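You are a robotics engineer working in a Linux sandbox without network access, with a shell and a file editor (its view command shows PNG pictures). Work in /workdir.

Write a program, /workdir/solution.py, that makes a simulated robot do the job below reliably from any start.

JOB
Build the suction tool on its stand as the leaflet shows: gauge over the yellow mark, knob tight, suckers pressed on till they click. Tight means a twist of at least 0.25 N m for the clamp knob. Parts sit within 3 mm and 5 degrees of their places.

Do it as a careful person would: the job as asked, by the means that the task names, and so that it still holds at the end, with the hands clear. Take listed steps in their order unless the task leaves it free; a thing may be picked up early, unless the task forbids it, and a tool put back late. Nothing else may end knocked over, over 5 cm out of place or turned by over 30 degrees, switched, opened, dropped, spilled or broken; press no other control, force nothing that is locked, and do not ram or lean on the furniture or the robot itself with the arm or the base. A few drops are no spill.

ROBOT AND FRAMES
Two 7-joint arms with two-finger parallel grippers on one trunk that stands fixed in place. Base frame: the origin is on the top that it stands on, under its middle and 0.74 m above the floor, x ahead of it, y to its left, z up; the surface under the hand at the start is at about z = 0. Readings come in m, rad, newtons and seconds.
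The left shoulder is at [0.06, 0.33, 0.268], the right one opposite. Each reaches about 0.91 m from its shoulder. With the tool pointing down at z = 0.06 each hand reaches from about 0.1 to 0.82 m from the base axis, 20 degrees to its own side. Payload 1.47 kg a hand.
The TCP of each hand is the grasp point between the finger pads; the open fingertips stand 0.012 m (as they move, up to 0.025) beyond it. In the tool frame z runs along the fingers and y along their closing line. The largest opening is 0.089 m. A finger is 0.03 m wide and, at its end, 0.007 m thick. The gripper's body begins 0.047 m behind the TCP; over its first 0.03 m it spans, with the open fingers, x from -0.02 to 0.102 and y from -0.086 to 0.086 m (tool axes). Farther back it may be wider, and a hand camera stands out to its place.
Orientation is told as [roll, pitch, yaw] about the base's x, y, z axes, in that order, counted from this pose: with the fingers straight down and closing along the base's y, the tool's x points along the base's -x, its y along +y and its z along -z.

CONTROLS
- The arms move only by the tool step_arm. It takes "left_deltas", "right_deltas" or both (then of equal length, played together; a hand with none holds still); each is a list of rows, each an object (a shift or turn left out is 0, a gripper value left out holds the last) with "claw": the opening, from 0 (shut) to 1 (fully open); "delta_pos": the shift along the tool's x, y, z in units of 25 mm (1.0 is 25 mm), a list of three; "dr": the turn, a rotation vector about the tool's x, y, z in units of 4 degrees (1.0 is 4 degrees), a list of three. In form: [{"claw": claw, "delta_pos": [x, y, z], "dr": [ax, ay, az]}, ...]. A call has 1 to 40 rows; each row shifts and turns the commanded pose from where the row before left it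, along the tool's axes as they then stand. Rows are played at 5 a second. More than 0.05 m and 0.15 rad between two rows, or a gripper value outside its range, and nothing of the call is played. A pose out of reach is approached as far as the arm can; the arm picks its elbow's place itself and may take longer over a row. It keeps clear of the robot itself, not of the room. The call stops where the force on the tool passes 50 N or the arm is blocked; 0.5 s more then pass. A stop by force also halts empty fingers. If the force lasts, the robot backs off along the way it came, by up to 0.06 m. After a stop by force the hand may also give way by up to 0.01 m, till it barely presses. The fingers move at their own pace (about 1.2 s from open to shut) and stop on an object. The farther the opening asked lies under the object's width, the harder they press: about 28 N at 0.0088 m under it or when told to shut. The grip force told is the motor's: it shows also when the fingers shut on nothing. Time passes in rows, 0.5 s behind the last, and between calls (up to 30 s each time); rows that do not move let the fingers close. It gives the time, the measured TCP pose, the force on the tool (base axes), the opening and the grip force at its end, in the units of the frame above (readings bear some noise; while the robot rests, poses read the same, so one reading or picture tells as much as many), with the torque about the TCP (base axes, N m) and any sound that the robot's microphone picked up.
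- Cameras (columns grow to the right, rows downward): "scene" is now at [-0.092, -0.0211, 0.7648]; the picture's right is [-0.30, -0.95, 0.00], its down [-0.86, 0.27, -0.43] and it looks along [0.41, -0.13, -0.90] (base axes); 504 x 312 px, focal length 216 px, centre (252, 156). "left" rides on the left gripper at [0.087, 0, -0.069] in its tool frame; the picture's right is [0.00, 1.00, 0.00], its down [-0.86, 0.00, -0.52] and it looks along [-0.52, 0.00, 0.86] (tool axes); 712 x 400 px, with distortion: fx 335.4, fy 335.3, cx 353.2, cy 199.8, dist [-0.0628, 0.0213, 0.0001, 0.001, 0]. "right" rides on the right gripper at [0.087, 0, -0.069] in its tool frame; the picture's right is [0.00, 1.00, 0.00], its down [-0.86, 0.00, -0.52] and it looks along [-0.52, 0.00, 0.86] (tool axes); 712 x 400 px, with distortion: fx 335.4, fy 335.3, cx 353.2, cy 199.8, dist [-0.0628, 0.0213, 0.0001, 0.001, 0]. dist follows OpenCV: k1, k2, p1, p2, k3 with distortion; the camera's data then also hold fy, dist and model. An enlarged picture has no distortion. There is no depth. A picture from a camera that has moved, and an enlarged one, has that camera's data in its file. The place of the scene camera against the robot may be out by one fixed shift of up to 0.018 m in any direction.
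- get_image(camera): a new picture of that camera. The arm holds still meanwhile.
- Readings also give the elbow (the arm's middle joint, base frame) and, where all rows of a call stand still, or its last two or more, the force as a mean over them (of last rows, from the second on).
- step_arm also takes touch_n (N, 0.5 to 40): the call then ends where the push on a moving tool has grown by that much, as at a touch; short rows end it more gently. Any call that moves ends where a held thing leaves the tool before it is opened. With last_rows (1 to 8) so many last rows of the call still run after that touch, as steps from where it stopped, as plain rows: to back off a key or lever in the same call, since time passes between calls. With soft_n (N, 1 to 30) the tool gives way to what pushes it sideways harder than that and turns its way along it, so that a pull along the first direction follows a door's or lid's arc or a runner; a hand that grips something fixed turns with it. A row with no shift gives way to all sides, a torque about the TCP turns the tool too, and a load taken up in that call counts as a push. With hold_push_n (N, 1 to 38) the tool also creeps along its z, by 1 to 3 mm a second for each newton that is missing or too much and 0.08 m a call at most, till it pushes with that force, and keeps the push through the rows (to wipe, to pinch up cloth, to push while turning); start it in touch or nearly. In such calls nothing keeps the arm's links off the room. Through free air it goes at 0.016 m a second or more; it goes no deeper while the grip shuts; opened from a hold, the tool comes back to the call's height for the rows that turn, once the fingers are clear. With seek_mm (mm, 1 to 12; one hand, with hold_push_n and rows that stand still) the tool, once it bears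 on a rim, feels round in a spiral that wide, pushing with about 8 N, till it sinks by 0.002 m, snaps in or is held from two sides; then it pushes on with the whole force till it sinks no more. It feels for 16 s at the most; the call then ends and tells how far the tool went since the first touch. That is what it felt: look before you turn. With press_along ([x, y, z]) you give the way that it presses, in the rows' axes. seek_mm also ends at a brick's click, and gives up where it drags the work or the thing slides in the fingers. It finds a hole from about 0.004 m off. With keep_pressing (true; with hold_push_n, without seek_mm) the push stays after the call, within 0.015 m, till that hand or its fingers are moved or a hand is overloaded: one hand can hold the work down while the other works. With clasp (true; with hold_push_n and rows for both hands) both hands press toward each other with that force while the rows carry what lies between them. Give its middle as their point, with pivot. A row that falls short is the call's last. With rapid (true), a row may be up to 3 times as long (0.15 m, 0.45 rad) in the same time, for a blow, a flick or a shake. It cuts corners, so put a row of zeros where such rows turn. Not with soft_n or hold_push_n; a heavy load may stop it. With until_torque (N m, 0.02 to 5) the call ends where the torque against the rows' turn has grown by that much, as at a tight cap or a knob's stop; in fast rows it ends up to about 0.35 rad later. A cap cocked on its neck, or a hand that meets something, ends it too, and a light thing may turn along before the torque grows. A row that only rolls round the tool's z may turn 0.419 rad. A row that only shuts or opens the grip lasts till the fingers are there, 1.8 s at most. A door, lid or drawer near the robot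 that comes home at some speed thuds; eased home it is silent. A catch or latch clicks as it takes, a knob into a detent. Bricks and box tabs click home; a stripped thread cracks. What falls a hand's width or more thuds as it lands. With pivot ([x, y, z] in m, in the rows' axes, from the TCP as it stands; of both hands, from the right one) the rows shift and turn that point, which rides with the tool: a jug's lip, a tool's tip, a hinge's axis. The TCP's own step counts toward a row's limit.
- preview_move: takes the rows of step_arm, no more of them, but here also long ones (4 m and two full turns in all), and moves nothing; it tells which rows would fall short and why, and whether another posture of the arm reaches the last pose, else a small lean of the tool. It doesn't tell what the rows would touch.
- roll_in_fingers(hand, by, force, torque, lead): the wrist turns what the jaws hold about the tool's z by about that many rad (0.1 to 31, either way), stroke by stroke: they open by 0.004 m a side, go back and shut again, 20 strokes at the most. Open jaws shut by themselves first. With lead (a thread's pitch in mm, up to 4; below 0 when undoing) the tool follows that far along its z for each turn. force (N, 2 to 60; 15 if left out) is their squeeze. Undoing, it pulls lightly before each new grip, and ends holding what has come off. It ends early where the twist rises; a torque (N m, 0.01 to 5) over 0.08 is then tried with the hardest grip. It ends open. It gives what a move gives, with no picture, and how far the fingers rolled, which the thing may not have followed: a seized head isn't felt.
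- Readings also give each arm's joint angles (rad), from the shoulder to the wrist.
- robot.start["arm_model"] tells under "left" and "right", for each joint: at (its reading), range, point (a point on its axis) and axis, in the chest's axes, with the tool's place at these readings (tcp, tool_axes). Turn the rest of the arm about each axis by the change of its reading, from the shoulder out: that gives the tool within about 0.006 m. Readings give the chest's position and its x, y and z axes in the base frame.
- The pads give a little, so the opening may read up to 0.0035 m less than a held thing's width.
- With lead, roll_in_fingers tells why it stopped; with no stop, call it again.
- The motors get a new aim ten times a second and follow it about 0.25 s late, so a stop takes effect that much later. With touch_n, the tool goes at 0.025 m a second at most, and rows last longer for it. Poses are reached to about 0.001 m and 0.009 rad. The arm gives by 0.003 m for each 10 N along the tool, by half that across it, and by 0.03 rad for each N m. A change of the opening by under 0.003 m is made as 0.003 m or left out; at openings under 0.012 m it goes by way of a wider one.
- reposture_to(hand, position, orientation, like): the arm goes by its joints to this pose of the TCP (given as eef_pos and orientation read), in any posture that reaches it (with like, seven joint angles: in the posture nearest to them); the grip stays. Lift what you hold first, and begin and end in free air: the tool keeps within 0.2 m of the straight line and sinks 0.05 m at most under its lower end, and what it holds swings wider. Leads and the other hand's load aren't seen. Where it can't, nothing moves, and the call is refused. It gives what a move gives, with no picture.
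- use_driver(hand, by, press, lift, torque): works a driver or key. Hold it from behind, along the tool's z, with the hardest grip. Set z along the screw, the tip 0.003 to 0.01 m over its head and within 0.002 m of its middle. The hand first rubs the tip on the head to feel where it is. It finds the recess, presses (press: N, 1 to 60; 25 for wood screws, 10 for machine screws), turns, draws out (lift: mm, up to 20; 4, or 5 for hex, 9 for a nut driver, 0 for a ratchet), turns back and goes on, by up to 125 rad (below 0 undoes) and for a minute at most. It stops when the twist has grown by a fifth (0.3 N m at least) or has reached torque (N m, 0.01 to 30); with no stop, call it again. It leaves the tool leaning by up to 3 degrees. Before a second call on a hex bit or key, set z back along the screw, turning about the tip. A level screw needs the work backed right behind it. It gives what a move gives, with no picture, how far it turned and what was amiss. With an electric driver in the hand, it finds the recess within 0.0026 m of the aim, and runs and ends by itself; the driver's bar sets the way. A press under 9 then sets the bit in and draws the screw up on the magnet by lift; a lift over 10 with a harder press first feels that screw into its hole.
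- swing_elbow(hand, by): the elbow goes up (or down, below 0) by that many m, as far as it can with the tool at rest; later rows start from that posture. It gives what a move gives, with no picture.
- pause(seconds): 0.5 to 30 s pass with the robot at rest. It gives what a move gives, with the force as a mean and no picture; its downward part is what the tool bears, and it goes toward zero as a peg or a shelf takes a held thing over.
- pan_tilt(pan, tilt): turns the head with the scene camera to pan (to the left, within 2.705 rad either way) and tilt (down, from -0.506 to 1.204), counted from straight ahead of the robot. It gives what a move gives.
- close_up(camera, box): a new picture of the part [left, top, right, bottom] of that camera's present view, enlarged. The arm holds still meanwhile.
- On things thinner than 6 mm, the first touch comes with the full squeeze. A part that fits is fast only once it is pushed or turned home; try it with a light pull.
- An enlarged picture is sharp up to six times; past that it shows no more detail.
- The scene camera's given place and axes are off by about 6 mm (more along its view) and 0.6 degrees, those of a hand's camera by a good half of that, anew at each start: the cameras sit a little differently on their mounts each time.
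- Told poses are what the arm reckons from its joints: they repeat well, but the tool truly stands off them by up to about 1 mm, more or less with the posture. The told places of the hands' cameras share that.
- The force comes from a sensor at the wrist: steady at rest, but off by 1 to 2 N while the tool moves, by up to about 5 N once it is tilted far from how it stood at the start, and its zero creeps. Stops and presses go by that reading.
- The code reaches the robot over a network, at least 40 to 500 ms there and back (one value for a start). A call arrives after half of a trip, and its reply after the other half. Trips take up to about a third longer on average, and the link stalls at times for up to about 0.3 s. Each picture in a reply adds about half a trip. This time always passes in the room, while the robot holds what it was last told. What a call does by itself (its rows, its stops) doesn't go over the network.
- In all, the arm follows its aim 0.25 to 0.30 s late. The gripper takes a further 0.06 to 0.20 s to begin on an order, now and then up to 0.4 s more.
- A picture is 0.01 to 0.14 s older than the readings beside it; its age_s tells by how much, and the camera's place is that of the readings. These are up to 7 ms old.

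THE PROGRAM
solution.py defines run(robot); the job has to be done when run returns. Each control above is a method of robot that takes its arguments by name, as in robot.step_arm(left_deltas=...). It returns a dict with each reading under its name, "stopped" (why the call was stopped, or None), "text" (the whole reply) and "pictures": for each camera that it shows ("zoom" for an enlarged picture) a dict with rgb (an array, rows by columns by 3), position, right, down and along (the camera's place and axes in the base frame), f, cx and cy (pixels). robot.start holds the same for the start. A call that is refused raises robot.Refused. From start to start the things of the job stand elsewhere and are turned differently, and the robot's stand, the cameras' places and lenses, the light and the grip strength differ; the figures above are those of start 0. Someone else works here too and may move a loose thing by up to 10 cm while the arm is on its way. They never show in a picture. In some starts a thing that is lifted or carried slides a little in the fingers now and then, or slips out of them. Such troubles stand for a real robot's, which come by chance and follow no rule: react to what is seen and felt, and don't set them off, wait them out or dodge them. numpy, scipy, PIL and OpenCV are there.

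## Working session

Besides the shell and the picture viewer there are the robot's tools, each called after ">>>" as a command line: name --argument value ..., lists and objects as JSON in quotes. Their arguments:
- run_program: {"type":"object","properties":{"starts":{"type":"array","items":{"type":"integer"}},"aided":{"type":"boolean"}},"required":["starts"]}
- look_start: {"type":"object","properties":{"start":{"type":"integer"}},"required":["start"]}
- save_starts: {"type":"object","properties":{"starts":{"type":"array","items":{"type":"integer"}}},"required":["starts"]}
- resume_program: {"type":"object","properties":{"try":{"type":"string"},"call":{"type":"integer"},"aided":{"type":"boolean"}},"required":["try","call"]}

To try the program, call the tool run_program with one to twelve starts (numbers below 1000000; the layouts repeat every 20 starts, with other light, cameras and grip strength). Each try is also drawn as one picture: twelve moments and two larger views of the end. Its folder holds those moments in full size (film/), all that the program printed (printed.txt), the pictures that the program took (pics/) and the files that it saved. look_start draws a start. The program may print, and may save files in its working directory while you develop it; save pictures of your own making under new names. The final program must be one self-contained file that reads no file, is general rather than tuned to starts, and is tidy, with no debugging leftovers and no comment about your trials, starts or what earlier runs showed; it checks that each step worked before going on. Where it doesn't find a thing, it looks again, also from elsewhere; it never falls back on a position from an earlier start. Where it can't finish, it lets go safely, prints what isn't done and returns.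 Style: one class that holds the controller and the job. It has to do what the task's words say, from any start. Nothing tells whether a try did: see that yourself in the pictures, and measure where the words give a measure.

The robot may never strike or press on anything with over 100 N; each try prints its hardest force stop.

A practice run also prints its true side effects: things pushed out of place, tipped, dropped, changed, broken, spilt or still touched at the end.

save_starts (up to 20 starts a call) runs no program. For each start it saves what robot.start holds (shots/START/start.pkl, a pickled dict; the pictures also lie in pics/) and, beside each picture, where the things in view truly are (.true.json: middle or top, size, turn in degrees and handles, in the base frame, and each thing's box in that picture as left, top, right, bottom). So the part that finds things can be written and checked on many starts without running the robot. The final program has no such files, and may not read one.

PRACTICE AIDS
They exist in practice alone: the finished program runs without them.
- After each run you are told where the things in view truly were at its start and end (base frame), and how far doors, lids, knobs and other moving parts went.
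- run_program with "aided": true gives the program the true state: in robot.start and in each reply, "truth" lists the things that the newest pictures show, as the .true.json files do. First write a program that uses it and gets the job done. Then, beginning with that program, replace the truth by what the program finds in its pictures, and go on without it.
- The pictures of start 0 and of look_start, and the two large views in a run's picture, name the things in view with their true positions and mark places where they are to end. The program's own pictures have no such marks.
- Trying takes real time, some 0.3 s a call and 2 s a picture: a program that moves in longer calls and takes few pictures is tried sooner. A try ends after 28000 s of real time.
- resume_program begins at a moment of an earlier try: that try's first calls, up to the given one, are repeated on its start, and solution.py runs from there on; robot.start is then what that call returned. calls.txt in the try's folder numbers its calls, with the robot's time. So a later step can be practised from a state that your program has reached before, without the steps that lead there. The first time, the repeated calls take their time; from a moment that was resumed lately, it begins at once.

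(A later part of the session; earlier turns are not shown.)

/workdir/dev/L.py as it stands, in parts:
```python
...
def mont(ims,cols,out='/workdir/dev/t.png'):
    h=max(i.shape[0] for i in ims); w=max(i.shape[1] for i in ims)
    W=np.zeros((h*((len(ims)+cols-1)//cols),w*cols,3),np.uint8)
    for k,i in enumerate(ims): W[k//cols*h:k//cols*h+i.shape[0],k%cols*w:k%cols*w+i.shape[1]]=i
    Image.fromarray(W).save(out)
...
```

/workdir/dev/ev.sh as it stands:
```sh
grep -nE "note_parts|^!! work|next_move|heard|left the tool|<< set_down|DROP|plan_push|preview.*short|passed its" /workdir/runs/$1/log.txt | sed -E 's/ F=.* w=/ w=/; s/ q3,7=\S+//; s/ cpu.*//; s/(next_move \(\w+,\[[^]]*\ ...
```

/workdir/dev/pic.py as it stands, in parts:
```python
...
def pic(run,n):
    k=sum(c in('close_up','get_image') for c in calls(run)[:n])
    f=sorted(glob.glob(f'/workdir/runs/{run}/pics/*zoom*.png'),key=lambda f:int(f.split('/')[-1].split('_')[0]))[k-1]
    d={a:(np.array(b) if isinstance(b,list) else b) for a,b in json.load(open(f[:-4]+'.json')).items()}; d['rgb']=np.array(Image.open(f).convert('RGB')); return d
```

```bash
cd /workdir && grep -n "DROP" runs/034_start14/log.txt; python3 - <<'E'
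L=open('runs/034_start14/log.txt').read().split('\n')
i=[k for k,l in enumerate(L) if l.startswith('DROP frame')][0]
for l in L[i:i+110]: print(l[:260])
E
```

```text
176:DROP block [86.7 13.8 108.3 0.2 0.3 -0.5]
179:DROPPED at [78.0, 69.0, 12.0] [0.376, -0.217, 0.012] tilt 180
326:DROP frame [-8.9 -28.5 120.8 -0.1 0.0 179.5]
329:DROPPED at [-52.0, -87.0, 12.0] [0.357, -0.014, 0.012] tilt 0
DROP frame [-8.9 -28.5 120.8 -0.1 0.0 179.5]
   #240 step l t=663.7 n=3  [366.9 -85.5 146.7 0.0 0.0 134.6] F=[0.1, 0.3, 0.0] T=[-0.05, 0.01, 0.0] w=0.06/0.0 q3,7=0.342,0.216 
   #241 step l t=665.4 n=5  [367.0 -85.6 146.7 0.0 0.0 134.6] F=[-0.1, 0.4, 0.1] T=[-0.05, -0.02, 0.0] w=0.06/0.1 q3,7=0.342,0.216 
DROPPED at [-52.0, -87.0, 12.0] [0.357, -0.014, 0.012] tilt 0
!! work_on dev drop
>> let_go ()
   #243 step l t=667.2 n=3  [366.9 -85.6 146.7 0.0 0.0 134.6] F=[-0.1, 0.2, 0.0] T=[-0.02, -0.01, 0.0] w=0.0749/0.0 q3,7=0.342,0.216 
   #244 step l t=669.1 n=6  [367.1 -85.9 196.2 0.0 0.0 134.6] F=[-0.2, 0.2, 0.0] T=[-0.04, -0.04, 0.0] w=0.0749/0.1 q3,7=0.351,0.197 
   #245 step l t=670.8 n=3  [367.2 -84.7 196.3 0.0 0.0 134.6] F=[-0.1, 0.5, 0.0] T=[-0.07, -0.01, 0.0] w=0.0888/0.0 q3,7=0.351,0.195 
<< let_go   cpu 0.0
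>> work_on (frame)
<< note_parts  pic246 left su(255,-108,0) su(356,-298,0) kn(469,-246,0) su(567,-215,0) su(381,-400,0) fr(357,-14,0) cpu 38.7
   #247 step l t=706.6 n=25  [305.7 195.3 341.1 0.2 0.0 159.3] F=[-0.1, 0.2, 0.1] T=[-0.04, -0.03, 0.0] w=0.0888/0.0 q3,7=0.047,0.101 
   #248 repo l t=709.0 n=0  [250.0 226.2 630.3 -0.2 0.2 151.4] F=[-0.3, 0.1, -0.1] T=[-0.01, -0.04, 0.0] w=0.0888/0.1 q3,7=0.04,-0.019 
   #249 step l t=710.2 n=3  [249.9 226.3 630.1 -0.2 0.1 151.4] F=[-0.3, 0.0, 0.1] T=[-0.01, -0.05, 0.0] w=0.0888/0.0 q3,7=0.04,-0.019 
   #250 preview every row is in reach
<< next_move (right,[357.2 -13.8 35.9 179.9 -0.0 29.4],[-0.0 -0.0 35.3 180.0 0.0 -90.0],([233.3 35.6 0.0 0.0 0.0 135.1]))  cpu 0.7
>> pick (right,frame)
   #251 repo r t=713.5 n=0  [305.4 -195.7 339.3 0.1 0.0 -168.6] F=[-0.2, 0.4, 0.2] T=[-0.05, -0.04, 0.02] w=0.0888/0.1 q3,7=0.023,0.288 
   #252 step r t=718.9 n=23  [357.5 -13.3 126.5 0.0 -0.1 -151.0] F=[0.1, 0.5, 0.0] T=[-0.08, 0.02, 0.0] w=0.0888/0.1 q3,7=0.239,0.318 
   #253 step r t=720.9 n=3  [357.5 -13.4 126.7 0.0 0.0 -151.0] F=[0.5, 0.4, -0.2] T=[-0.06, 0.07, 0.01] w=0.0637/0.0 q3,7=0.239,0.318 
      fit frame pic254 [357.1 -13.7 0.2 -0.0 -0.0 119.8] d=[0.5, -0.7, -0.3] share 0.84
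<< sight [357.1 -13.7 0.5 -0.0 0.1 119.8] ERR [0.1, 0.3, 0.5] tilt 0.1 true tilt 0 cpu 0.8
   #255 step r t=723.4 n=4  [357.6 -13.7 76.1 0.1 -0.1 -149.9] F=[-0.3, 0.3, 0.1] T=[-0.04, -0.05, 0.01] w=0.0637/0.1 q3,7=0.236,0.332 
      fit frame pic256 [357.2 -13.9 0.4 0.0 0.1 119.8] d=[0.2, 0.0, -0.1] share 0.80
<< sight [357.2 -13.9 0.5 -0.0 0.1 119.8] ERR [0.2, 0.1, 0.5] tilt 0.1 true tilt 0 cpu 0.7
   #257 step r t=725.2 n=1  [357.0 -13.5 68.5 0.0 0.0 -150.5] F=[0.1, 0.3, 0.3] T=[-0.04, 0.01, 0.01] w=0.0637/0.1 q3,7=0.234,0.349 
   #258 step r t=726.0 n=1  [356.7 -14.5 68.6 0.0 0.0 -149.9] F=[0.1, 0.5, 0.4] T=[-0.07, 0.02, 0.02] w=0.0637/0.1 q3,7=0.234,0.337 
   #259 step r t=726.9 n=1  [358.0 -13.5 69.7 0.0 0.0 -150.5] F=[-0.1, 0.5, -0.5] T=[-0.07, -0.02, 0.02] w=0.0637/0.0 q3,7=0.234,0.346 
   #260 step r t=727.8 n=1  [356.6 -13.8 68.3 0.0 0.0 -150.4] F=[0.5, 0.3, -0.3] T=[-0.04, 0.07, 0.01] w=0.0637/0.0 q3,7=0.234,0.349 
   #261 step r t=730.3 n=9 {'touch_n': 6} [358.1 -12.8 36.0 0.0 0.1 -149.9] F=[-0.3, 0.4, 0.2] T=[-0.06, -0.06, 0.02] w=0.0637/0.0 q3,7=0.22,0.368 
      fit frame pic262 [356.9 -14.3 0.5 0.0 0.0 119.8] d=[0.2, 0.1, -0.0] share 0.80
<< sight [356.9 -14.3 0.5 -0.0 0.1 119.8] ERR [-0.1, -0.3, 0.5] tilt 0.1 true tilt 0 cpu 0.7
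   #263 step r t=733.4 n=3  [358.0 -13.1 35.9 0.0 0.1 -149.9] F=[-0.3, 0.3, 0.0] T=[-0.05, -0.05, 0.01] w=0.0/21.3 q3,7=0.22,0.368 
!! pick the part is not between the fingers
!! work_on the part is not between the fingers
>> let_go ()
   #264 step r t=735.0 n=3  [358.0 -13.2 35.8 0.0 0.1 -149.9] F=[-0.4, 0.2, -0.3] T=[-0.04, -0.05, 0.01] w=0.0147/0.1 q3,7=0.22,0.368 
   #265 step r t=737.5 n=9  [357.1 -13.6 160.5 0.0 0.1 -150.0] F=[0.0, 0.2, 0.0] T=[-0.02, -0.01, 0.01] w=0.0147/0.1 q3,7=0.251,0.286 
   #266 step r t=739.7 n=3  [357.1 -13.4 160.3 0.0 0.0 -150.0] F=[-0.2, 0.3, 0.0] T=[-0.04, -0.04, 0.01] w=0.0888/0.0 q3,7=0.251,0.286 
<< let_go   cpu 0.0
>> work_on (frame)
<< note_parts  pic267 right fr(357,-14,0) su(256,-109,0) su(356,-298,0) kn(469,-246,0) su(567,-215,0) su(381,-400,0) cpu 2.3
   #268 step r t=747.2 n=21  [305.3 -195.6 339.8 0.2 0.2 -168.1] F=[-0.2, 0.1, 0.4] T=[-0.02, -0.02, 0.01] w=0.0888/0.0 q3,7=0.024,0.279 
   #269 repo r t=749.5 n=0  [249.3 -226.7 630.6 0.0 0.3 -151.2] F=[0.1, 0.0, 0.1] T=[0.0, 0.02, 0.01] w=0.0888/0.0 q3,7=-0.007,-0.002 
   #270 step r t=750.8 n=3  [249.4 -226.6 630.3 -0.1 0.1 -151.2] F=[0.1, 0.1, 0.1] T=[-0.02, 0.01, 0.0] w=0.0888/0.1 q3,7=-0.007,0.0 
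   #271 preview every row is in reach
<< next_move (left,[357.1 -13.7 35.9 180.0 0.0 29.8],[0.0 0.0 35.9 180.0 0.0 -90.0],([233.3 35.6 0.0 0.0 0.0 45.1]))  cpu 0.6
>> pick (left,frame)
   #272 repo l t=754.0 n=0  [305.2 195.6 339.1 0.1 0.0 -130.0] F=[-0.2, 0.3, 0.1] T=[-0.04, -0.03, 0.01] w=0.0888/0.1 q3,7=-0.003,1.377 
   #273 step l t=759.6 n=24  [357.7 -13.2 125.8 -0.1 0.0 -150.0] F=[-0.2, 0.5, 0.3] T=[-0.07, -0.04, 0.01] w=0.0888/0.1 q3,7=0.241,1.403 
   #274 step l t=761.3 n=3  [357.8 -12.9 126.9 0.0 0.0 -150.0] F=[-0.2, 0.4, 0.2] T=[-0.06, -0.04, 0.01] w=0.064/0.0 q3,7=0.241,1.401 
      fit frame pic275 [356.8 -13.6 0.4 0.0 -0.1 119.4] d=[0.2, 0.7, 0.4] share 0.84
<< sight [356.8 -13.6 0.0 0.0 0.0 119.4] ERR [-0.2, 0.4, 0.0] tilt 0.0 true tilt 0 cpu 0.7
   #276 step l t=763.7 n=4  [356.7 -13.9 74.8 -0.2 -0.1 -150.5] F=[-0.1, 0.2, 0.0] T=[-0.03, -0.02, 0.01] w=0.064/0.0 q3,7=0.234,1.428 
      fit frame pic277 [356.9 -13.7 0.6 -0.0 -0.1 119.4] d=[0.3, 0.0, 0.6] share 0.83
<< sight [356.9 -13.7 0.0 0.0 0.0 119.4] ERR [-0.1, 0.3, 0.0] tilt 0.0 true tilt 0 cpu 0.8
   #278 step l t=765.5 n=1  [357.1 -13.3 69.4 -0.2 -0.1 -150.5] F=[0.1, 0.3, 0.4] T=[-0.06, 0.0, 0.01] w=0.064/0.0 q3,7=0.23,1.431 
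   #279 step l t=766.4 n=1  [357.3 -13.5 69.3 0.5 0.2 -151.0] F=[-0.4, 0.1, 0.3] T=[-0.02, -0.07, 0.02] w=0.064/0.0 q3,7=0.232,1.424 
   #280 step l t=767.2 n=1  [356.8 -14.2 68.6 -0.2 0.0 -150.5] F=[-0.1, 0.3, 0.3] T=[-0.05, -0.02, 0.01] w=0.064/0.1 q3,7=0.23,1.433 
   #281 step l t=768.1 n=1  [356.6 -14.1 68.8 -0.2 -0.1 -150.5] F=[0.0, 0.2, 0.3] T=[-0.03, -0.01, 0.01] w=0.064/0.2 q3,7=0.232,1.433 
   #282 step l t=770.6 n=9 {'touch_n': 6} [357.7 -13.0 35.8 0.0 0.3 -151.0] F=[-0.1, 0.2, 0.2] T=[-0.03, -0.02, 0.01] w=0.064/0.0 q3,7=0.211,1.459 
      fit frame pic283 [356.7 -13.9 0.9 -0.1 -0.0 119.4] d=[0.4, 0.4, 0.9] share 0.84
<< sight [356.7 -13.9 0.0 0.0 0.0 119.4] ERR [-0.3, 0.1, 0.0] tilt 0.0 true tilt 0 cpu 0.7
   #284 step l t=773.8 n=3  [357.6 -13.1 35.3 0.1 0.4 -151.0] F=[0.1, 0.1, 0.2] T=[-0.02, 0.02, 0.01] w=0.0/22.5 q3,7=0.211,1.459 
!! pick the part is not between the fingers
!! work_on the part is not between the fingers
>> let_go ()
   #285 step l t=775.4 n=3  [357.6 -13.2 35.4 0.0 0.3 -151.0] F=[0.2, 0.3, 0.5] T=[-0.05, 0.03, 0.0] w=0.0147/0.1 q3,7=0.211,1.459 
   #286 step l t=777.7 n=8  [356.5 -13.0 160.5 0.3 0.1 -151.0] F=[0.3, 0.1, 0.2] T=[-0.01, 0.03, 0.0] w=0.0147/0.0 q3,7=0.246,1.37 
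   #287 step l t=779.9 n=3  [356.8 -12.7 160.2 0.2 0.1 -151.0] F=[0.0, 0.1, 0.0] T=[-0.02, 0.0, 0.0] w=0.0888/0.1 q3,7=0.246,1.37 
<< let_go   cpu 0.0
>> work_on (frame)
<< note_parts  pic288 left fr(357,-13,0) su(255,-108,0) su(354,-298,0) kn(51,-31,90) su(567,-215,0) su(381,-400,0) cpu 6.8
   #289 step l t=792.1 n=22  [304.9 195.1 339.7 0.1 0.0 -130.4] F=[0.0, 0.0, 0.3] T=[-0.01, -0.01, 0.01] w=0.0888/0.1 q3,7=0.014,1.36 
   #290 repo l t=794.5 n=0  [249.6 226.4 630.2 0.1 0.0 151.3] F=[-0.3, 0.3, 0.3] T=[-0.04, -0.03, 0.0] w=0.0888/0.0 q3,7=0.007,-0.005 
   #291 step l t=795.9 n=3  [249.6 226.4 630.1 0.1 -0.1 151.4] F=[0.1, 0.3, 0.3] T=[-0.04, 0.01, 0.0] w=0.0888/0.0 q3,7=0.007,-0.003 
   #292 preview every row is in reach
<< next_move (left,[356.7 -13.5 35.9 -180.0 0.0 -150.7],[0.0 0.0 35.9 180.0 0.0 -90.0],([233.3 35.6 0.0 0.0 0.0 -14.9]))  cpu 0.8
>> pick (left,frame)
   #293 repo l t=799.7 n=0  [305.1 195.9 340.3 -0.1 -0.1 49.7] F=[-0.1, 0.4, 0.3] T=[-0.06, -0.02, 0.01] w=0.0888/0.1 q3,7=-0.009,-1.766 
   #294 step l t=805.3 n=24  [357.4 -13.5 125.3 0.1 0.0 29.6] F=[0.0, 0.5, 0.4] T=[-0.08, 0.01, 0.01] w=0.0888/0.2 q3,7=0.199,-1.749 
   #295 step l t=806.9 n=3  [357.2 -13.4 125.2 0.1 0.0 29.6] F=[0.1, 0.5, 0.2] T=[-0.07, 0.02, 0.01] w=0.064/0.1 q3,7=0.199,-1.751 
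      fit frame pic296 [356.1 -13.8 0.9 -0.0 0.1 -60.6] d=[-0.1, 0.1, 0.9] share 0.77
<< sight [356.1 -13.8 0.0 0.0 0.0 -60.6] ERR [-0.9, 0.2, 0.0] tilt 0.0 true tilt 0 cpu 0.9
   #297 step l t=809.5 n=4  [355.9 -13.6 76.4 0.2 0.1 29.0] F=[-0.1, 0.4, 0.3] T=[-0.07, -0.01, 0.01] w=0.064/0.0 q3,7=0.199,-1.731 
      fit frame pic298 [356.1 -14.0 1.0 -0.0 0.1 -60.6] d=[-0.8, -0.0, 1.0] share 0.74
<< sight [356.1 -14.0 0.0 0.0 0.0 -60.6] ERR [-0.9, 0.0, 0.0] tilt 0.0 true tilt 0 cpu 0.8
   #299 step l t=811.3 n=1  [355.8 -14.8 68.9 -0.3 0.3 29.6] F=[0.0, 0.3, 0.4] T=[-0.05, 0.01, 0.0] w=0.064/0.0 q3,7=0.199,-1.724 
   #300 step l t=812.1 n=1  [356.3 -13.6 68.8 -0.1 -0.4 29.6] F=[0.1, 0.3, 0.2] T=[-0.04, 0.01, 0.01] w=0.064/0.0 q3,7=0.194,-1.709 
   #301 step l t=813.0 n=1  [356.4 -13.5 68.9 0.1 0.1 29.1] F=[0.0, 0.4, 0.2] T=[-0.06, -0.01, 0.01] w=0.064/0.1 q3,7=0.197,-1.728 
   #302 step l t=813.9 n=1  [356.3 -14.7 69.1 0.2 0.1 29.6] F=[-0.1, 0.2, 0.2] T=[-0.03, -0.02, 0.01] w=0.064/0.0 q3,7=0.197,-1.716 
   #303 step l t=816.3 n=9 {'touch_n': 6} [356.1 -13.9 35.9 0.2 0.1 29.6] F=[0.2, 0.5, 0.3] T=[-0.07, 0.02, 0.01] w=0.064/0.0 q3,7=0.187,-1.693 
      fit frame pic304 [356.1 -13.7 1.0 0.1 0.0 -60.6] d=[-0.4, -0.1, 1.0] share 0.73
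<< sight [356.1 -13.7 0.0 0.0 0.0 -60.6] ERR [-0.9, 0.3, 0.0] tilt 0.0 true tilt 0 cpu 0.7
   #305 step l t=819.3 n=3  [355.1 -13.7 35.3 0.0 -0.3 29.1] F=[0.0, 0.5, 0.0] T=[-0.07, 0.0, 0.01] w=0.0/22.7 q3,7=0.185,-1.689 
!! pick the part is not between the fingers
!! work_on the part is not between the fingers
>> let_go ()
   #306 step l t=821.0 n=3  [355.1 -13.7 35.2 0.0 -0.3 29.1] F=[-0.1, 0.3, 0.4] T=[-0.04, -0.02, 0.01] w=0.0147/0.2 q3,7=0.185,-1.689 
   #307 step l t=823.3 n=8  [355.0 -13.2 161.0 -0.1 -0.3 29.1] F=[-0.1, 0.3, 0.1] T=[-0.06, -0.02, 0.01] w=0.0147/0.0 q3,7=0.229,-1.763 
   #308 step l t=825.5 n=3  [354.9 -13.1 160.1 0.0 -0.3 29.1] F=[0.1, 0.2, 0.1] T=[-0.02, 0.02, 0.0] w=0.0888/0.0 q3,7=0.229,-1.761 
<< let_go   cpu 0.0
>> work_on (frame)
<< note_parts  pic309 left fr(356,-14,0) su(255,-108,0) su(354,-298,0) kn(51,-31,90) su(567,-215,0) su(381,-400,0) cpu 24.4
   #310 step l t=855.3 n=22  [305.7 196.2 339.9 -0.1 0.4 49.9] F=[0.1, 0.2, 0.2] T=[-0.03, 0.02, 0.01] w=0.0888/0.0 q3,7=-0.016,-1.768 
   #311 repo l t=858.1 n=0  [249.3 226.4 630.1 0.2 0.1 151.4] F=[0.1, 0.3, 0.1] T=[-0.04, 0.01, 0.01] w=0.0888/0.0 q3,7=0.019,-0.009 
   #312 step l t=859.5 n=3  [249.5 226.6 630.0 0.2 0.0 151.4] F=[0.0, 0.5, 0.3] T=[-0.07, 0.01, 0.0] w=0.0888/0.1 q3,7=0.019,-0.01 
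   #313 preview every row is in reach
<< next_move (right,[356.2 -13.9 35.9 -179.6 0.1 29.4],[0.0 0.1 34.7 -180.0 0.0 -90.0],([233.3 35.6 0.0 0.0 0.0 135.1]))  cpu 0.8
```

View /workdir/runs/034_start14/film.png

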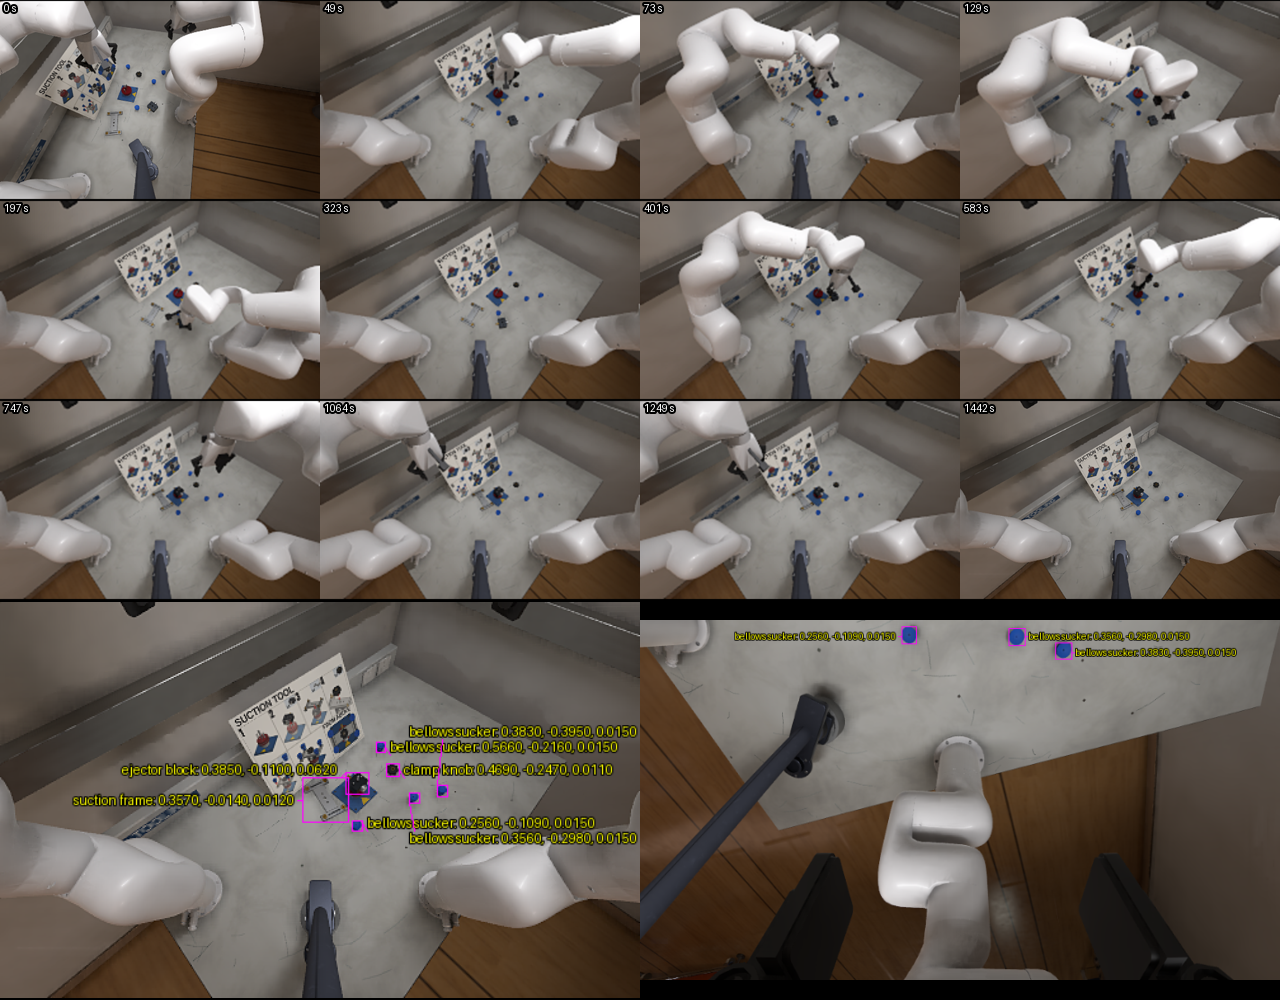

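```bash
cd /workdir && ls runs/034_start14/pics | grep -E "^(288|246)"; cat dev/p8_torque.py; cat dev/tplan.py; cat dev/ed.py; cat dev/tflip.py; sh dev/ev.sh 034_start14 100 200 | head -90
```

```text
# ======== dev: measure the knob's tightness after the build
_build=Dev.build
def _test(self):
    _build(self)
    place=dict(self.fitted)['knob']; self.fitted=[f for f in self.fitted if f[0]!='knob']
    c,h,g,held=min(((c,h,g,held) for h in self.stand_for for c,g,held in self.grips(h,'knob',place,[0])),key=lambda x:x[0])
    self.travel(h,backed(g,APPROACH)); self.grip(h,.056); self.feel(h,g,6,.004); self.grip(h,0)
    def say(t): print(t,round(np.degrees(yaw_of(self.tool(h)@DOWN)),1),self.state[h+'_wrist_torque'][2])
    say('gripped')
    for k in range(6):
        self.step(h,[{'dr':[0,0,.2]},{},{}]); say('tighter')
        if abs(self.state[h+'_wrist_torque'][2])>.33: break
    for k in range(14):
        self.step(h,[{'dr':[0,0,-.3]},{},{}]); say('looser')
    self.release(h,'knob'); self.park_both()
Dev.build=_test
exec(open('/workdir/dev/L.py').read()); exec(open('/workdir/dev/p5_job.py').read())
import sys
lay=P('dev/layouts.pkl')
def setup(i):
    r=types.SimpleNamespace(start=P(f'shots/{i}/start.pkl'),Refused=KeyError,preview_move=lambda **k:{'text':''}); b=Builder(r); L=lay[i]; sh=pose((*-L['shift'],0))
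    b.stand=sh@L['S']; b.leaflet=sh@L['L']; b.loose=[(k,sh@p) for k,p in L['parts']]; b.stand_for={h:b.stand for h in HANDS}; b.parked=set(HANDS)
    return b
def play(b,n=12):
    out=[]
    for _ in range(n):
        if len(b.fitted)==7: break
        kind=STEPS[len(b.fitted)]
        pl=b.next_move(kind)
        if pl is None:
            p=[p for k,p in b.loose if k==kind]; t=time.time(); st=b.plan_push(kind,False) or (out.append("tight") or b.plan_push(kind,True))
            if st is None: out.append(f'FAIL {time.time()-t:.0f}s'); break
            h,f,l=st; out.append(f'PUSH {h[0]} lean{np.degrees(tilt_of(f@DOWN)):.0f} {((l-f)[:2,3]*1000).round()} z{f[2,3]*1000:.0f} {time.time()-t:.0f}s')
            q=moved(p[0],(l-f)[:3,3]*.85); b.loose.append((kind,moved(q,-lowest(kind,q)*UP))); continue
        h,g,held,goal=pl; goal=goal[0]; b.tried=[] if raised(goal) else b.tried+[(h,g)]
        s=lifted(kind,g@held,g); w=b.way_with(h,kind,s,b.posture(h,s),held,goal)
        if w:
            pts=np.array([g[:3,3]]+[p[:3,3] for p in w[0]]); z=np.array([0]+[lowest(kind,p@held) for p in w[0]]); ls=lengths_along(pts)
            prof=f'L{ls[-1]*100:.0f} low{ls[np.argmax(z>.045)]*100:.0f} z{z.max()*100:.0f}'
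        else: prof='?'
        if raised(goal): out.append(f'{kind[0]}{h[0]} {prof}'); b.fitted.append((kind,goal))
        else: out.append(f'MOVE {h[0]} lean{np.degrees(tilt_of(g@DOWN)):.0f}>{np.degrees(tilt_of(goal@inverse(held)@DOWN)):.0f} {prof}'); b.loose.append((kind,goal))
    return out
if __name__=='__main__' and 'tplan' in sys.argv[0]:
  for i in [int(a) for a in sys.argv[1:]] or range(20):
    t=time.time(); print(i,'|'.join(play(setup(i))),round(time.time()-t),flush=True)
def sub(f, old, new, count=1):
    s=open(f).read()
    assert s.count(old)==count, (f, old, s.count(old))
    open(f,'w').write(s.replace(old,new))
F1,F2,F3,F4,F5,F6=(f'/workdir/dev/{n}.py' for n in ('p1_geo','p2_models','p3_fit','p4_find','p5_job','p6_dev'))
exec(open('/workdir/dev/tplan.py').read().split("if __name__")[0])
rng=np.random.default_rng(int(sys.argv[1]))
for _ in range(int(sys.argv[2])):
    i=int(rng.integers(20)); b=setup(i); kind=['block','block','knob','sucker','sucker'][rng.integers(5)]
    n={'block':0,'knob':2,'sucker':6}[kind]
    for k in STEPS[:n]:
        j=[x[0] for x in b.loose].index(k); p=b.loose.pop(j)[1]; b.fitted.append((k,b.seats('left',k,p)[0]))
    b.loose=[x for x in b.loose if x[0]!=kind]
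    while True:
        p=b.stand@level(rng.uniform(-.08,.25),rng.uniform(-.28,.28),0,rng.uniform(0,6.3))@tipped(kind,180)
        if p[0,3]>.1 and clearance(apply(p,SHAPES[kind]['point']),[*b.things(),(POSTS,np.eye(4))])>.003: break
    b.loose.append((kind,p)); t=time.time(); out=[]
    for _ in range(7):
        out+=play(b,1)
        if len(b.fitted)>n or 'FAIL' in out[-1]: break
    print(i,kind,show(p)[:2].round(),re.sub(r' L\d+ low\d+ z\d+','','|'.join(out)),round(time.time()-t),flush=True)
44:<< note_parts  pic48 None kn(470,-249,0) su(250,-109,0) su(570,-219,0) su(354,-301,0) su(381,-400,0) bl(205,-192,0) fr(249,50,0)
46:<< next_move (left,[204.7 -192.5 25.6 180.0 0.0 -74.2],([381.0 -112.6 50.0 0.0 0.0 -135.3])) 
60:!! work_on the block is not where it was seen
67:<< note_parts  pic61 left bl(193,-128,0) su(253,-109,0) kn(470,-249,0) su(570,-219,0) su(354,-301,0) su(381,-400,0) fr(249,50,0)
72:<< next_move (right,[193.0 -127.9 33.6 180.0 0.0 101.2],([505.9 -384.9 0.0 0.0 0.0 -164.9])) 
86:!! work_on the fingers met something on their way down to the block
93:<< note_parts  pic78 right su(253,-110,0) su(357,-298,0) kn(469,-246,0) bl(194,-129,0) su(570,-219,0) su(381,-400,0) fr(249,50,0)
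98:<< next_move (right,[193.5 -129.0 33.6 180.0 0.0 -78.2],([505.9 -384.9 0.0 0.0 0.0 -104.9])) 
113:!! work_on the fingers met something on their way down to the block
120:<< note_parts  pic96 right su(253,-110,0) bl(194,-129,0) fr(251,48,0) su(357,-298,0) kn(469,-246,0) su(570,-219,0) su(381,-400,0)
125:<< next_move (right,[193.7 -129.3 33.6 180.0 0.0 101.9],([505.9 -384.9 0.0 0.0 0.0 -164.9])) 
141:!! work_on the fingers met something on their way down to the block
148:<< note_parts  pic115 right su(256,-109,0) kn(470,-247,0) su(357,-299,0) bl(194,-130,0) fr(251,48,0) su(570,-219,0) su(381,-400,0)
153:<< next_move (left,[193.6 -129.5 25.6 180.0 0.0 -78.2],([381.0 -112.6 50.0 0.0 0.0 -135.3])) 
176:DROP block [86.7 13.8 108.3 0.2 0.3 -0.5]
177:   #135 step l t=393.9 n=3  [330.0 -184.2 133.2 -0.1 -0.3 44.6] w=0.0755/0.1  heard: thud
179:DROPPED at [78.0, 69.0, 12.0] [0.376, -0.217, 0.012] tilt 180
180:!! work_on dev drop
187:<< note_parts  pic141 left su(255,-107,0) su(354,-298,0) su(567,-216,0) bl(377,-221,0) fr(252,49,0) kn(468,-247,0) su(381,-400,0) ODD  block[0.376, -0.217, 0.012] tilt 180
192:<< next_move (right,[376.5 -220.8 25.6 180.0 0.0 -73.1],([381.9 -112.8 50.0 0.0 0.0 -134.9])) 
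200:!! work_on the block lies upside down
207:<< note_parts  pic153 right su(356,-298,0) kn(469,-246,0) su(567,-215,0) su(255,-107,0) bl(377,-220,180) fr(252,49,0) su(381,-400,0) ODD  block[0.376, -0.217, 0.012] tilt 180
212:<< next_move (right,[380.7 -231.0 26.1 -180.0 -55.4 107.4],([502.4 -397.9 36.1 0.0 -74.0 -104.9])) 
244:<< set_down  
250:<< note_parts  pic186 None su(356,-298,0) kn(469,-246,0) su(567,-215,0) su(255,-107,0) fr(252,49,0) su(381,-400,0) bl(488,-429,0)
252:<< next_move (right,[487.8 -429.0 25.6 180.0 0.0 31.3],([381.9 -112.8 50.0 0.0 0.0 -134.9])) 
301:<< note_parts  pic223 None su(356,-298,0) kn(469,-246,0) su(567,-215,0) su(255,-107,0) fr(252,49,0) su(381,-400,0)
303:<< next_move (left,[251.6 49.4 25.4 180.0 0.0 -29.7],([381.0 -112.6 74.0 0.0 0.0 44.7])) 
326:DROP frame [-8.9 -28.5 120.8 -0.1 0.0 179.5]
329:DROPPED at [-52.0, -87.0, 12.0] [0.357, -0.014, 0.012] tilt 0
330:!! work_on dev drop
337:<< note_parts  pic246 left su(255,-108,0) su(356,-298,0) kn(469,-246,0) su(567,-215,0) su(381,-400,0) fr(357,-14,0)
342:<< next_move (right,[357.2 -13.8 35.9 179.9 -0.0 29.4],([233.3 35.6 0.0 0.0 0.0 135.1])) 
361:!! work_on the part is not between the fingers
368:<< note_parts  pic267 right fr(357,-14,0) su(256,-109,0) su(356,-298,0) kn(469,-246,0) su(567,-215,0) su(381,-400,0)
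373:<< next_move (left,[357.1 -13.7 35.9 180.0 0.0 29.8],([233.3 35.6 0.0 0.0 0.0 45.1])) 
392:!! work_on the part is not between the fingers
399:<< note_parts  pic288 left fr(357,-13,0) su(255,-108,0) su(354,-298,0) kn(51,-31,90) su(567,-215,0) su(381,-400,0)
404:<< next_move (left,[356.7 -13.5 35.9 -180.0 0.0 -150.7],([233.3 35.6 0.0 0.0 0.0 -14.9])) 
423:!! work_on the part is not between the fingers
430:<< note_parts  pic309 left fr(356,-14,0) su(255,-108,0) su(354,-298,0) kn(51,-31,90) su(567,-215,0) su(381,-400,0)
435:<< next_move (right,[356.2 -13.9 35.9 -179.6 0.1 29.4],([233.3 35.6 0.0 0.0 0.0 135.1])) 
454:!! work_on the part is not between the fingers
461:<< note_parts  pic330 right su(255,-109,0) fr(357,-14,0) su(356,-299,0) kn(51,-31,90) su(567,-215,0) su(381,-400,0)
466:<< next_move (left,[357.0 -13.6 35.9 180.0 0.0 29.7],([233.3 35.6 0.0 0.0 0.0 45.1])) 
483:!! work_on the part is not between the fingers
490:<< note_parts  pic349 left fr(357,-13,0) su(353,-298,0) su(254,-108,0) kn(51,-31,90) su(567,-215,0) su(381,-400,0)
495:<< next_move (right,[356.5 -13.5 35.9 -180.0 0.0 -150.7],([233.3 35.6 0.0 0.0 0.0 165.1])) 
512:!! work_on the part is not between the fingers
519:<< note_parts  pic368 right fr(357,-14,0) su(353,-298,0) su(254,-108,0) kn(51,-31,90) su(567,-215,0) su(381,-400,0)
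524:<< next_move (left,[357.0 -14.0 35.9 179.7 0.0 -150.2],([233.3 35.6 0.0 0.0 0.0 15.1])) 
543:!! work_on the part is not between the fingers
550:<< note_parts  pic389 left fr(356,-14,1) su(353,-298,0) su(254,-108,0) kn(51,-31,90) su(567,-215,0) su(381,-400,0)
555:<< next_move (right,[356.3 -13.8 35.9 -179.5 0.2 29.4],([233.3 35.6 0.0 0.0 0.0 135.1])) 
574:!! work_on the part is not between the fingers
581:<< note_parts  pic410 right fr(357,-14,0) su(256,-109,0) su(356,-298,0) kn(51,-31,90) su(567,-215,0) su(381,-400,0)
586:<< next_move (left,[357.4 -13.6 35.9 180.0 0.0 29.7],([233.3 35.6 0.0 0.0 0.0 45.1])) 
605:!! work_on the part is not between the fingers
612:<< note_parts  pic431 left fr(357,-14,0) su(254,-108,0) su(353,-298,0) kn(51,-31,90) su(567,-215,0) su(381,-400,0)
617:<< next_move (right,[356.6 -13.6 35.9 -180.0 0.0 -150.7],([233.3 35.6 0.0 0.0 0.0 -164.9])) 
636:!! work_on the part is not between the fingers
643:<< note_parts  pic452 right fr(357,-14,0) su(254,-108,0) su(353,-298,0) kn(51,-31,90) su(567,-215,0) su(381,-400,0)
648:<< next_move (left,[357.3 -14.0 35.9 -180.0 0.0 -150.3],([233.3 35.6 0.0 0.0 0.0 -44.9])) 
665:!! work_on the part is not between the fingers
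672:<< note_parts  pic471 left fr(356,-14,1) su(254,-108,0) su(353,-298,0) kn(51,-31,90) su(567,-215,0) su(381,-400,0)
677:<< next_move (right,[356.4 -13.9 35.9 -179.5 0.1 29.4],([233.3 35.6 0.0 0.0 0.0 135.1])) 
694:!! work_on the part is not between the fingers
701:<< note_parts  pic490 right fr(357,-14,0) su(255,-109,0) su(356,-298,0) kn(51,-31,90) su(567,-215,0) su(381,-400,0)
706:<< next_move (left,[357.0 -13.7 35.9 180.0 0.0 29.7],([233.3 35.6 0.0 0.0 0.0 45.1])) 
724:!! work_on the part is not between the fingers
731:<< note_parts  pic510 left fr(357,-13,0) su(353,-298,0) su(254,-108,0) kn(51,-31,90) su(567,-215,0) su(381,-400,0)
736:<< next_move (right,[356.6 -13.4 35.9 -180.0 0.0 -150.7],([233.3 35.6 0.0 0.0 0.0 165.1])) 
755:!! work_on the part is not between the fingers
762:<< note_parts  pic531 right fr(357,-14,0) su(353,-298,0) su(254,-108,0) kn(51,-31,90) su(567,-215,0) su(381,-400,0)
767:<< next_move (left,[357.0 -14.0 35.9 179.6 0.0 -150.2],([233.3 35.6 0.0 0.0 0.0 15.1])) 
786:!! work_on the part is not between the fingers
```

```bash
cd /workdir && sed -n 67,100p runs/034_start14/log.txt | cut -c1-260; ls runs/034_start14/pics | head -5; ls runs/034_start14/pics | wc -l; cat dev/pic.py; cat dev/L.py; head -5 runs/034_start14/calls.txt
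```

```text
<< note_parts  pic61 left bl(193,-128,0) su(253,-109,0) kn(470,-249,0) su(570,-219,0) su(354,-301,0) su(381,-400,0) fr(249,50,0) cpu 3.6
   #62 step l t=152.7 n=32  [305.1 195.7 341.1 0.0 0.3 150.8] F=[-0.1, 0.1, -0.3] T=[-0.01, -0.02, 0.0] w=0.0888/0.1 q3,7=0.016,-0.019 
   #63 repo l t=155.0 n=0  [249.8 226.9 630.6 0.1 0.1 151.3] F=[0.1, -0.1, -0.1] T=[0.01, 0.02, 0.01] w=0.0888/0.0 q3,7=0.026,-0.019 
   #64 step l t=156.3 n=3  [249.8 226.9 630.5 0.1 0.1 151.2] F=[0.2, 0.2, -0.1] T=[-0.03, 0.04, 0.0] w=0.0888/0.0 q3,7=0.026,-0.019 
   #65 preview every row is in reach
<< next_move (right,[193.0 -127.9 33.6 180.0 0.0 101.2],[0.0 0.0 33.6 180.0 0.0 180.0],([505.9 -384.9 0.0 0.0 0.0 -164.9]))  cpu 29.2
>> pick (right,block)
   #66 repo r t=188.1 n=0  [305.8 -195.5 339.9 0.2 -0.2 -106.9] F=[-0.2, 0.0, 0.5] T=[0.01, -0.04, 0.01] w=0.0888/0.1 q3,7=0.002,-0.771 
   #67 step r t=192.8 n=20  [192.9 -127.4 123.7 -0.1 0.3 -78.4] F=[0.0, 0.0, 0.6] T=[0.01, 0.0, 0.01] w=0.0888/0.0 q3,7=0.234,-0.937 
   #68 step r t=194.7 n=3  [192.9 -127.5 123.8 0.0 0.3 -78.4] F=[0.0, -0.2, 0.3] T=[0.04, -0.01, 0.01] w=0.068/0.1 q3,7=0.232,-0.937 
      fit block pic69 [193.4 -129.3 0.2 0.0 -0.0 -78.2] d=[-0.3, 0.4, 0.2] share 0.82
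<< sight [193.4 -129.3 0.0 0.0 0.0 -78.2] ERR [-0.2, -1.3, -0.0] tilt 0.0 true tilt 0 cpu 0.4
   #70 step r t=196.8 n=4  [192.7 -129.9 73.2 -0.2 -0.1 -78.4] F=[0.0, -0.3, -0.4] T=[0.0, -0.01, 0.01] w=0.068/0.1 q3,7=0.26,-0.939 
      fit block pic71 [193.7 -130.1 -0.1 0.1 -0.1 -78.1] d=[0.4, 0.2, -0.1] share 0.81
<< sight [193.7 -130.1 0.0 0.0 0.0 -78.1] ERR [0.1, -2.2, -0.0] tilt 0.0 true tilt 0 cpu 0.4
   #72 step r t=198.3 n=1  [193.6 -130.0 67.1 0.3 0.0 -77.9] F=[-0.4, -0.1, 0.0] T=[0.02, -0.05, 0.01] w=0.068/0.1 q3,7=0.264,-0.944 
   #73 step r t=199.1 n=1  [193.5 -129.9 66.2 -0.2 0.2 -78.4] F=[-0.5, -0.2, 0.1] T=[0.04, -0.08, 0.0] w=0.068/0.0 q3,7=0.258,-0.946 
   #74 step r t=201.8 n=9 {'touch_n': 6} [194.4 -129.6 39.4 0.1 0.0 -78.2] F=[0.0, 0.2, 0.7] T=[-0.01, -0.02, 0.0] w=0.068/0.3 q3,7=0.278,-0.937 stopped in row 9 (right hand): the force on the tool changed by as much as was asked; the 
!! pick the fingers met something on their way down to the block
!! work_on the fingers met something on their way down to the block
>> let_go ()
   #75 step r t=203.5 n=3  [194.3 -129.6 38.5 0.1 0.0 -78.3] F=[-0.5, -0.1, 0.3] T=[0.02, -0.07, 0.0] w=0.0829/0.0 q3,7=0.279,-0.937 
   #76 step r t=205.9 n=9  [193.3 -130.0 159.5 0.1 0.0 -78.3] F=[0.3, 0.2, -0.2] T=[-0.03, 0.04, 0.0] w=0.0829/0.1 q3,7=0.206,-0.934 
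   #77 step r t=207.4 n=3  [193.5 -129.8 160.5 0.1 0.0 -78.3] F=[-0.1, 0.2, -0.1] T=[-0.03, -0.02, 0.0] w=0.0888/0.0 q3,7=0.206,-0.934 
<< let_go   cpu 0.0
>> work_on (block)
<< note_parts  pic78 right su(253,-110,0) su(357,-298,0) kn(469,-246,0) bl(194,-129,0) su(570,-219,0) su(381,-400,0) fr(249,50,0) cpu 7.2
   #79 step r t=219.1 n=18  [306.1 -194.6 338.8 -0.2 -0.1 -106.0] F=[0.0, 0.5, 0.4] T=[-0.07, 0.0, 0.0] w=0.0888/0.0 q3,7=-0.014,-0.78 
   #80 repo r t=221.6 n=0  [249.8 -226.5 630.3 0.0 0.3 -151.4] F=[0.0, -0.3, 0.1] T=[0.06, 0.0, 0.01] w=0.0888/0.1 q3,7=0.021,-0.012 
   #81 step r t=222.9 n=3  [249.9 -226.5 630.2 0.0 0.2 -151.4] F=[0.0, -0.4, 0.1] T=[0.07, -0.01, 0.01] w=0.0888/0.0 q3,7=0.021,-0.012 
   #82 preview every row is in reach
<< next_move (right,[193.5 -129.0 33.6 180.0 0.0 -78.2],[0.0 0.0 33.6 180.0 0.0 -0.0],([505.9 -384.9 0.0 0.0 0.0 -104.9]))  cpu 28.3
>> pick (right,block)
   #83 repo r t=254.9 n=0  [305.7 -195.7 339.5 0.0 0.0 74.1] F=[0.1, 0.0, 0.2] T=[0.01, 0.01, 0.0] w=0.0888/0.0 q3,7=0.003,2.346 
000_left.json
000_left.png
000_right.json
000_right.png
000_scene.json
246
import glob,json,numpy as np
from PIL import Image
def calls(run): return [l.split()[-1] for l in open(f'/workdir/runs/{run}/calls.txt') if l[:1].isdigit()]
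def pic(run,n):
    k=sum(c in('close_up','get_image') for c in calls(run)[:n])
    f=sorted(glob.glob(f'/workdir/runs/{run}/pics/*zoom*.png'),key=lambda f:int(f.split('/')[-1].split('_')[0]))[k-1]
    d={a:(np.array(b) if isinstance(b,list) else b) for a,b in json.load(open(f[:-4]+'.json')).items()}; d['rgb']=np.array(Image.open(f).convert('RGB')); return d
import pickle,types,glob,time
from PIL import Image
for f in ('p1_geo','p2_models','p3_fit','p4_find'): exec(open(f'/workdir/dev/{f}.py').read())
def NS(d): return types.SimpleNamespace(**d)
def overlay(pic,view,items,scale=2,others=()):
    im=cv2.resize(pic['rgb'],None,fx=scale,fy=scale,interpolation=cv2.INTER_CUBIC)
    for m,pl in items:
        e=visible_edges(view,m,pl,[o for o in list(items)+list(others) if o[0] is not m])
        px=(project(view,apply(pl,e['point']))+.5)*scale-.5
        for p,o in zip(px,e['outline']):
            cv2.circle(im,(int(p[0]*16),int(p[1]*16)),16,(0,255,0) if o else (255,0,255),-1,cv2.LINE_AA,4)
    return im
def mont(ims,cols,out='/workdir/dev/t.png'):
    h=max(i.shape[0] for i in ims); w=max(i.shape[1] for i in ims)
    W=np.zeros((h*((len(ims)+cols-1)//cols),w*cols,3),np.uint8)
    for k,i in enumerate(ims): W[k//cols*h:k//cols*h+i.shape[0],k%cols*w:k%cols*w+i.shape[1]]=i
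    Image.fromarray(W).save(out)
def P(f): return pickle.load(open('/workdir/'+f,'rb'))
def show(T): return np.round(np.r_[T[:3,3]*1000,Rotation.from_matrix(T[:3,:3]).as_euler('xyz',degrees=True)],2)
np.set_printoptions(suppress=True,linewidth=160)
1 1.7 s step_arm
2 5.1 s reposture_to
3 6.3 s step_arm
4 8.2 s step_arm
5 11.8 s reposture_to
```

```bash
cd /workdir && python3 - <<'E'
exec(open('dev/L.py').read()); exec(open('dev/pic.py').read())
mont([pic('034_start14',n)['rgb'] for n in (71,78,288,262)],2)
E
```

```text
(no output)
```

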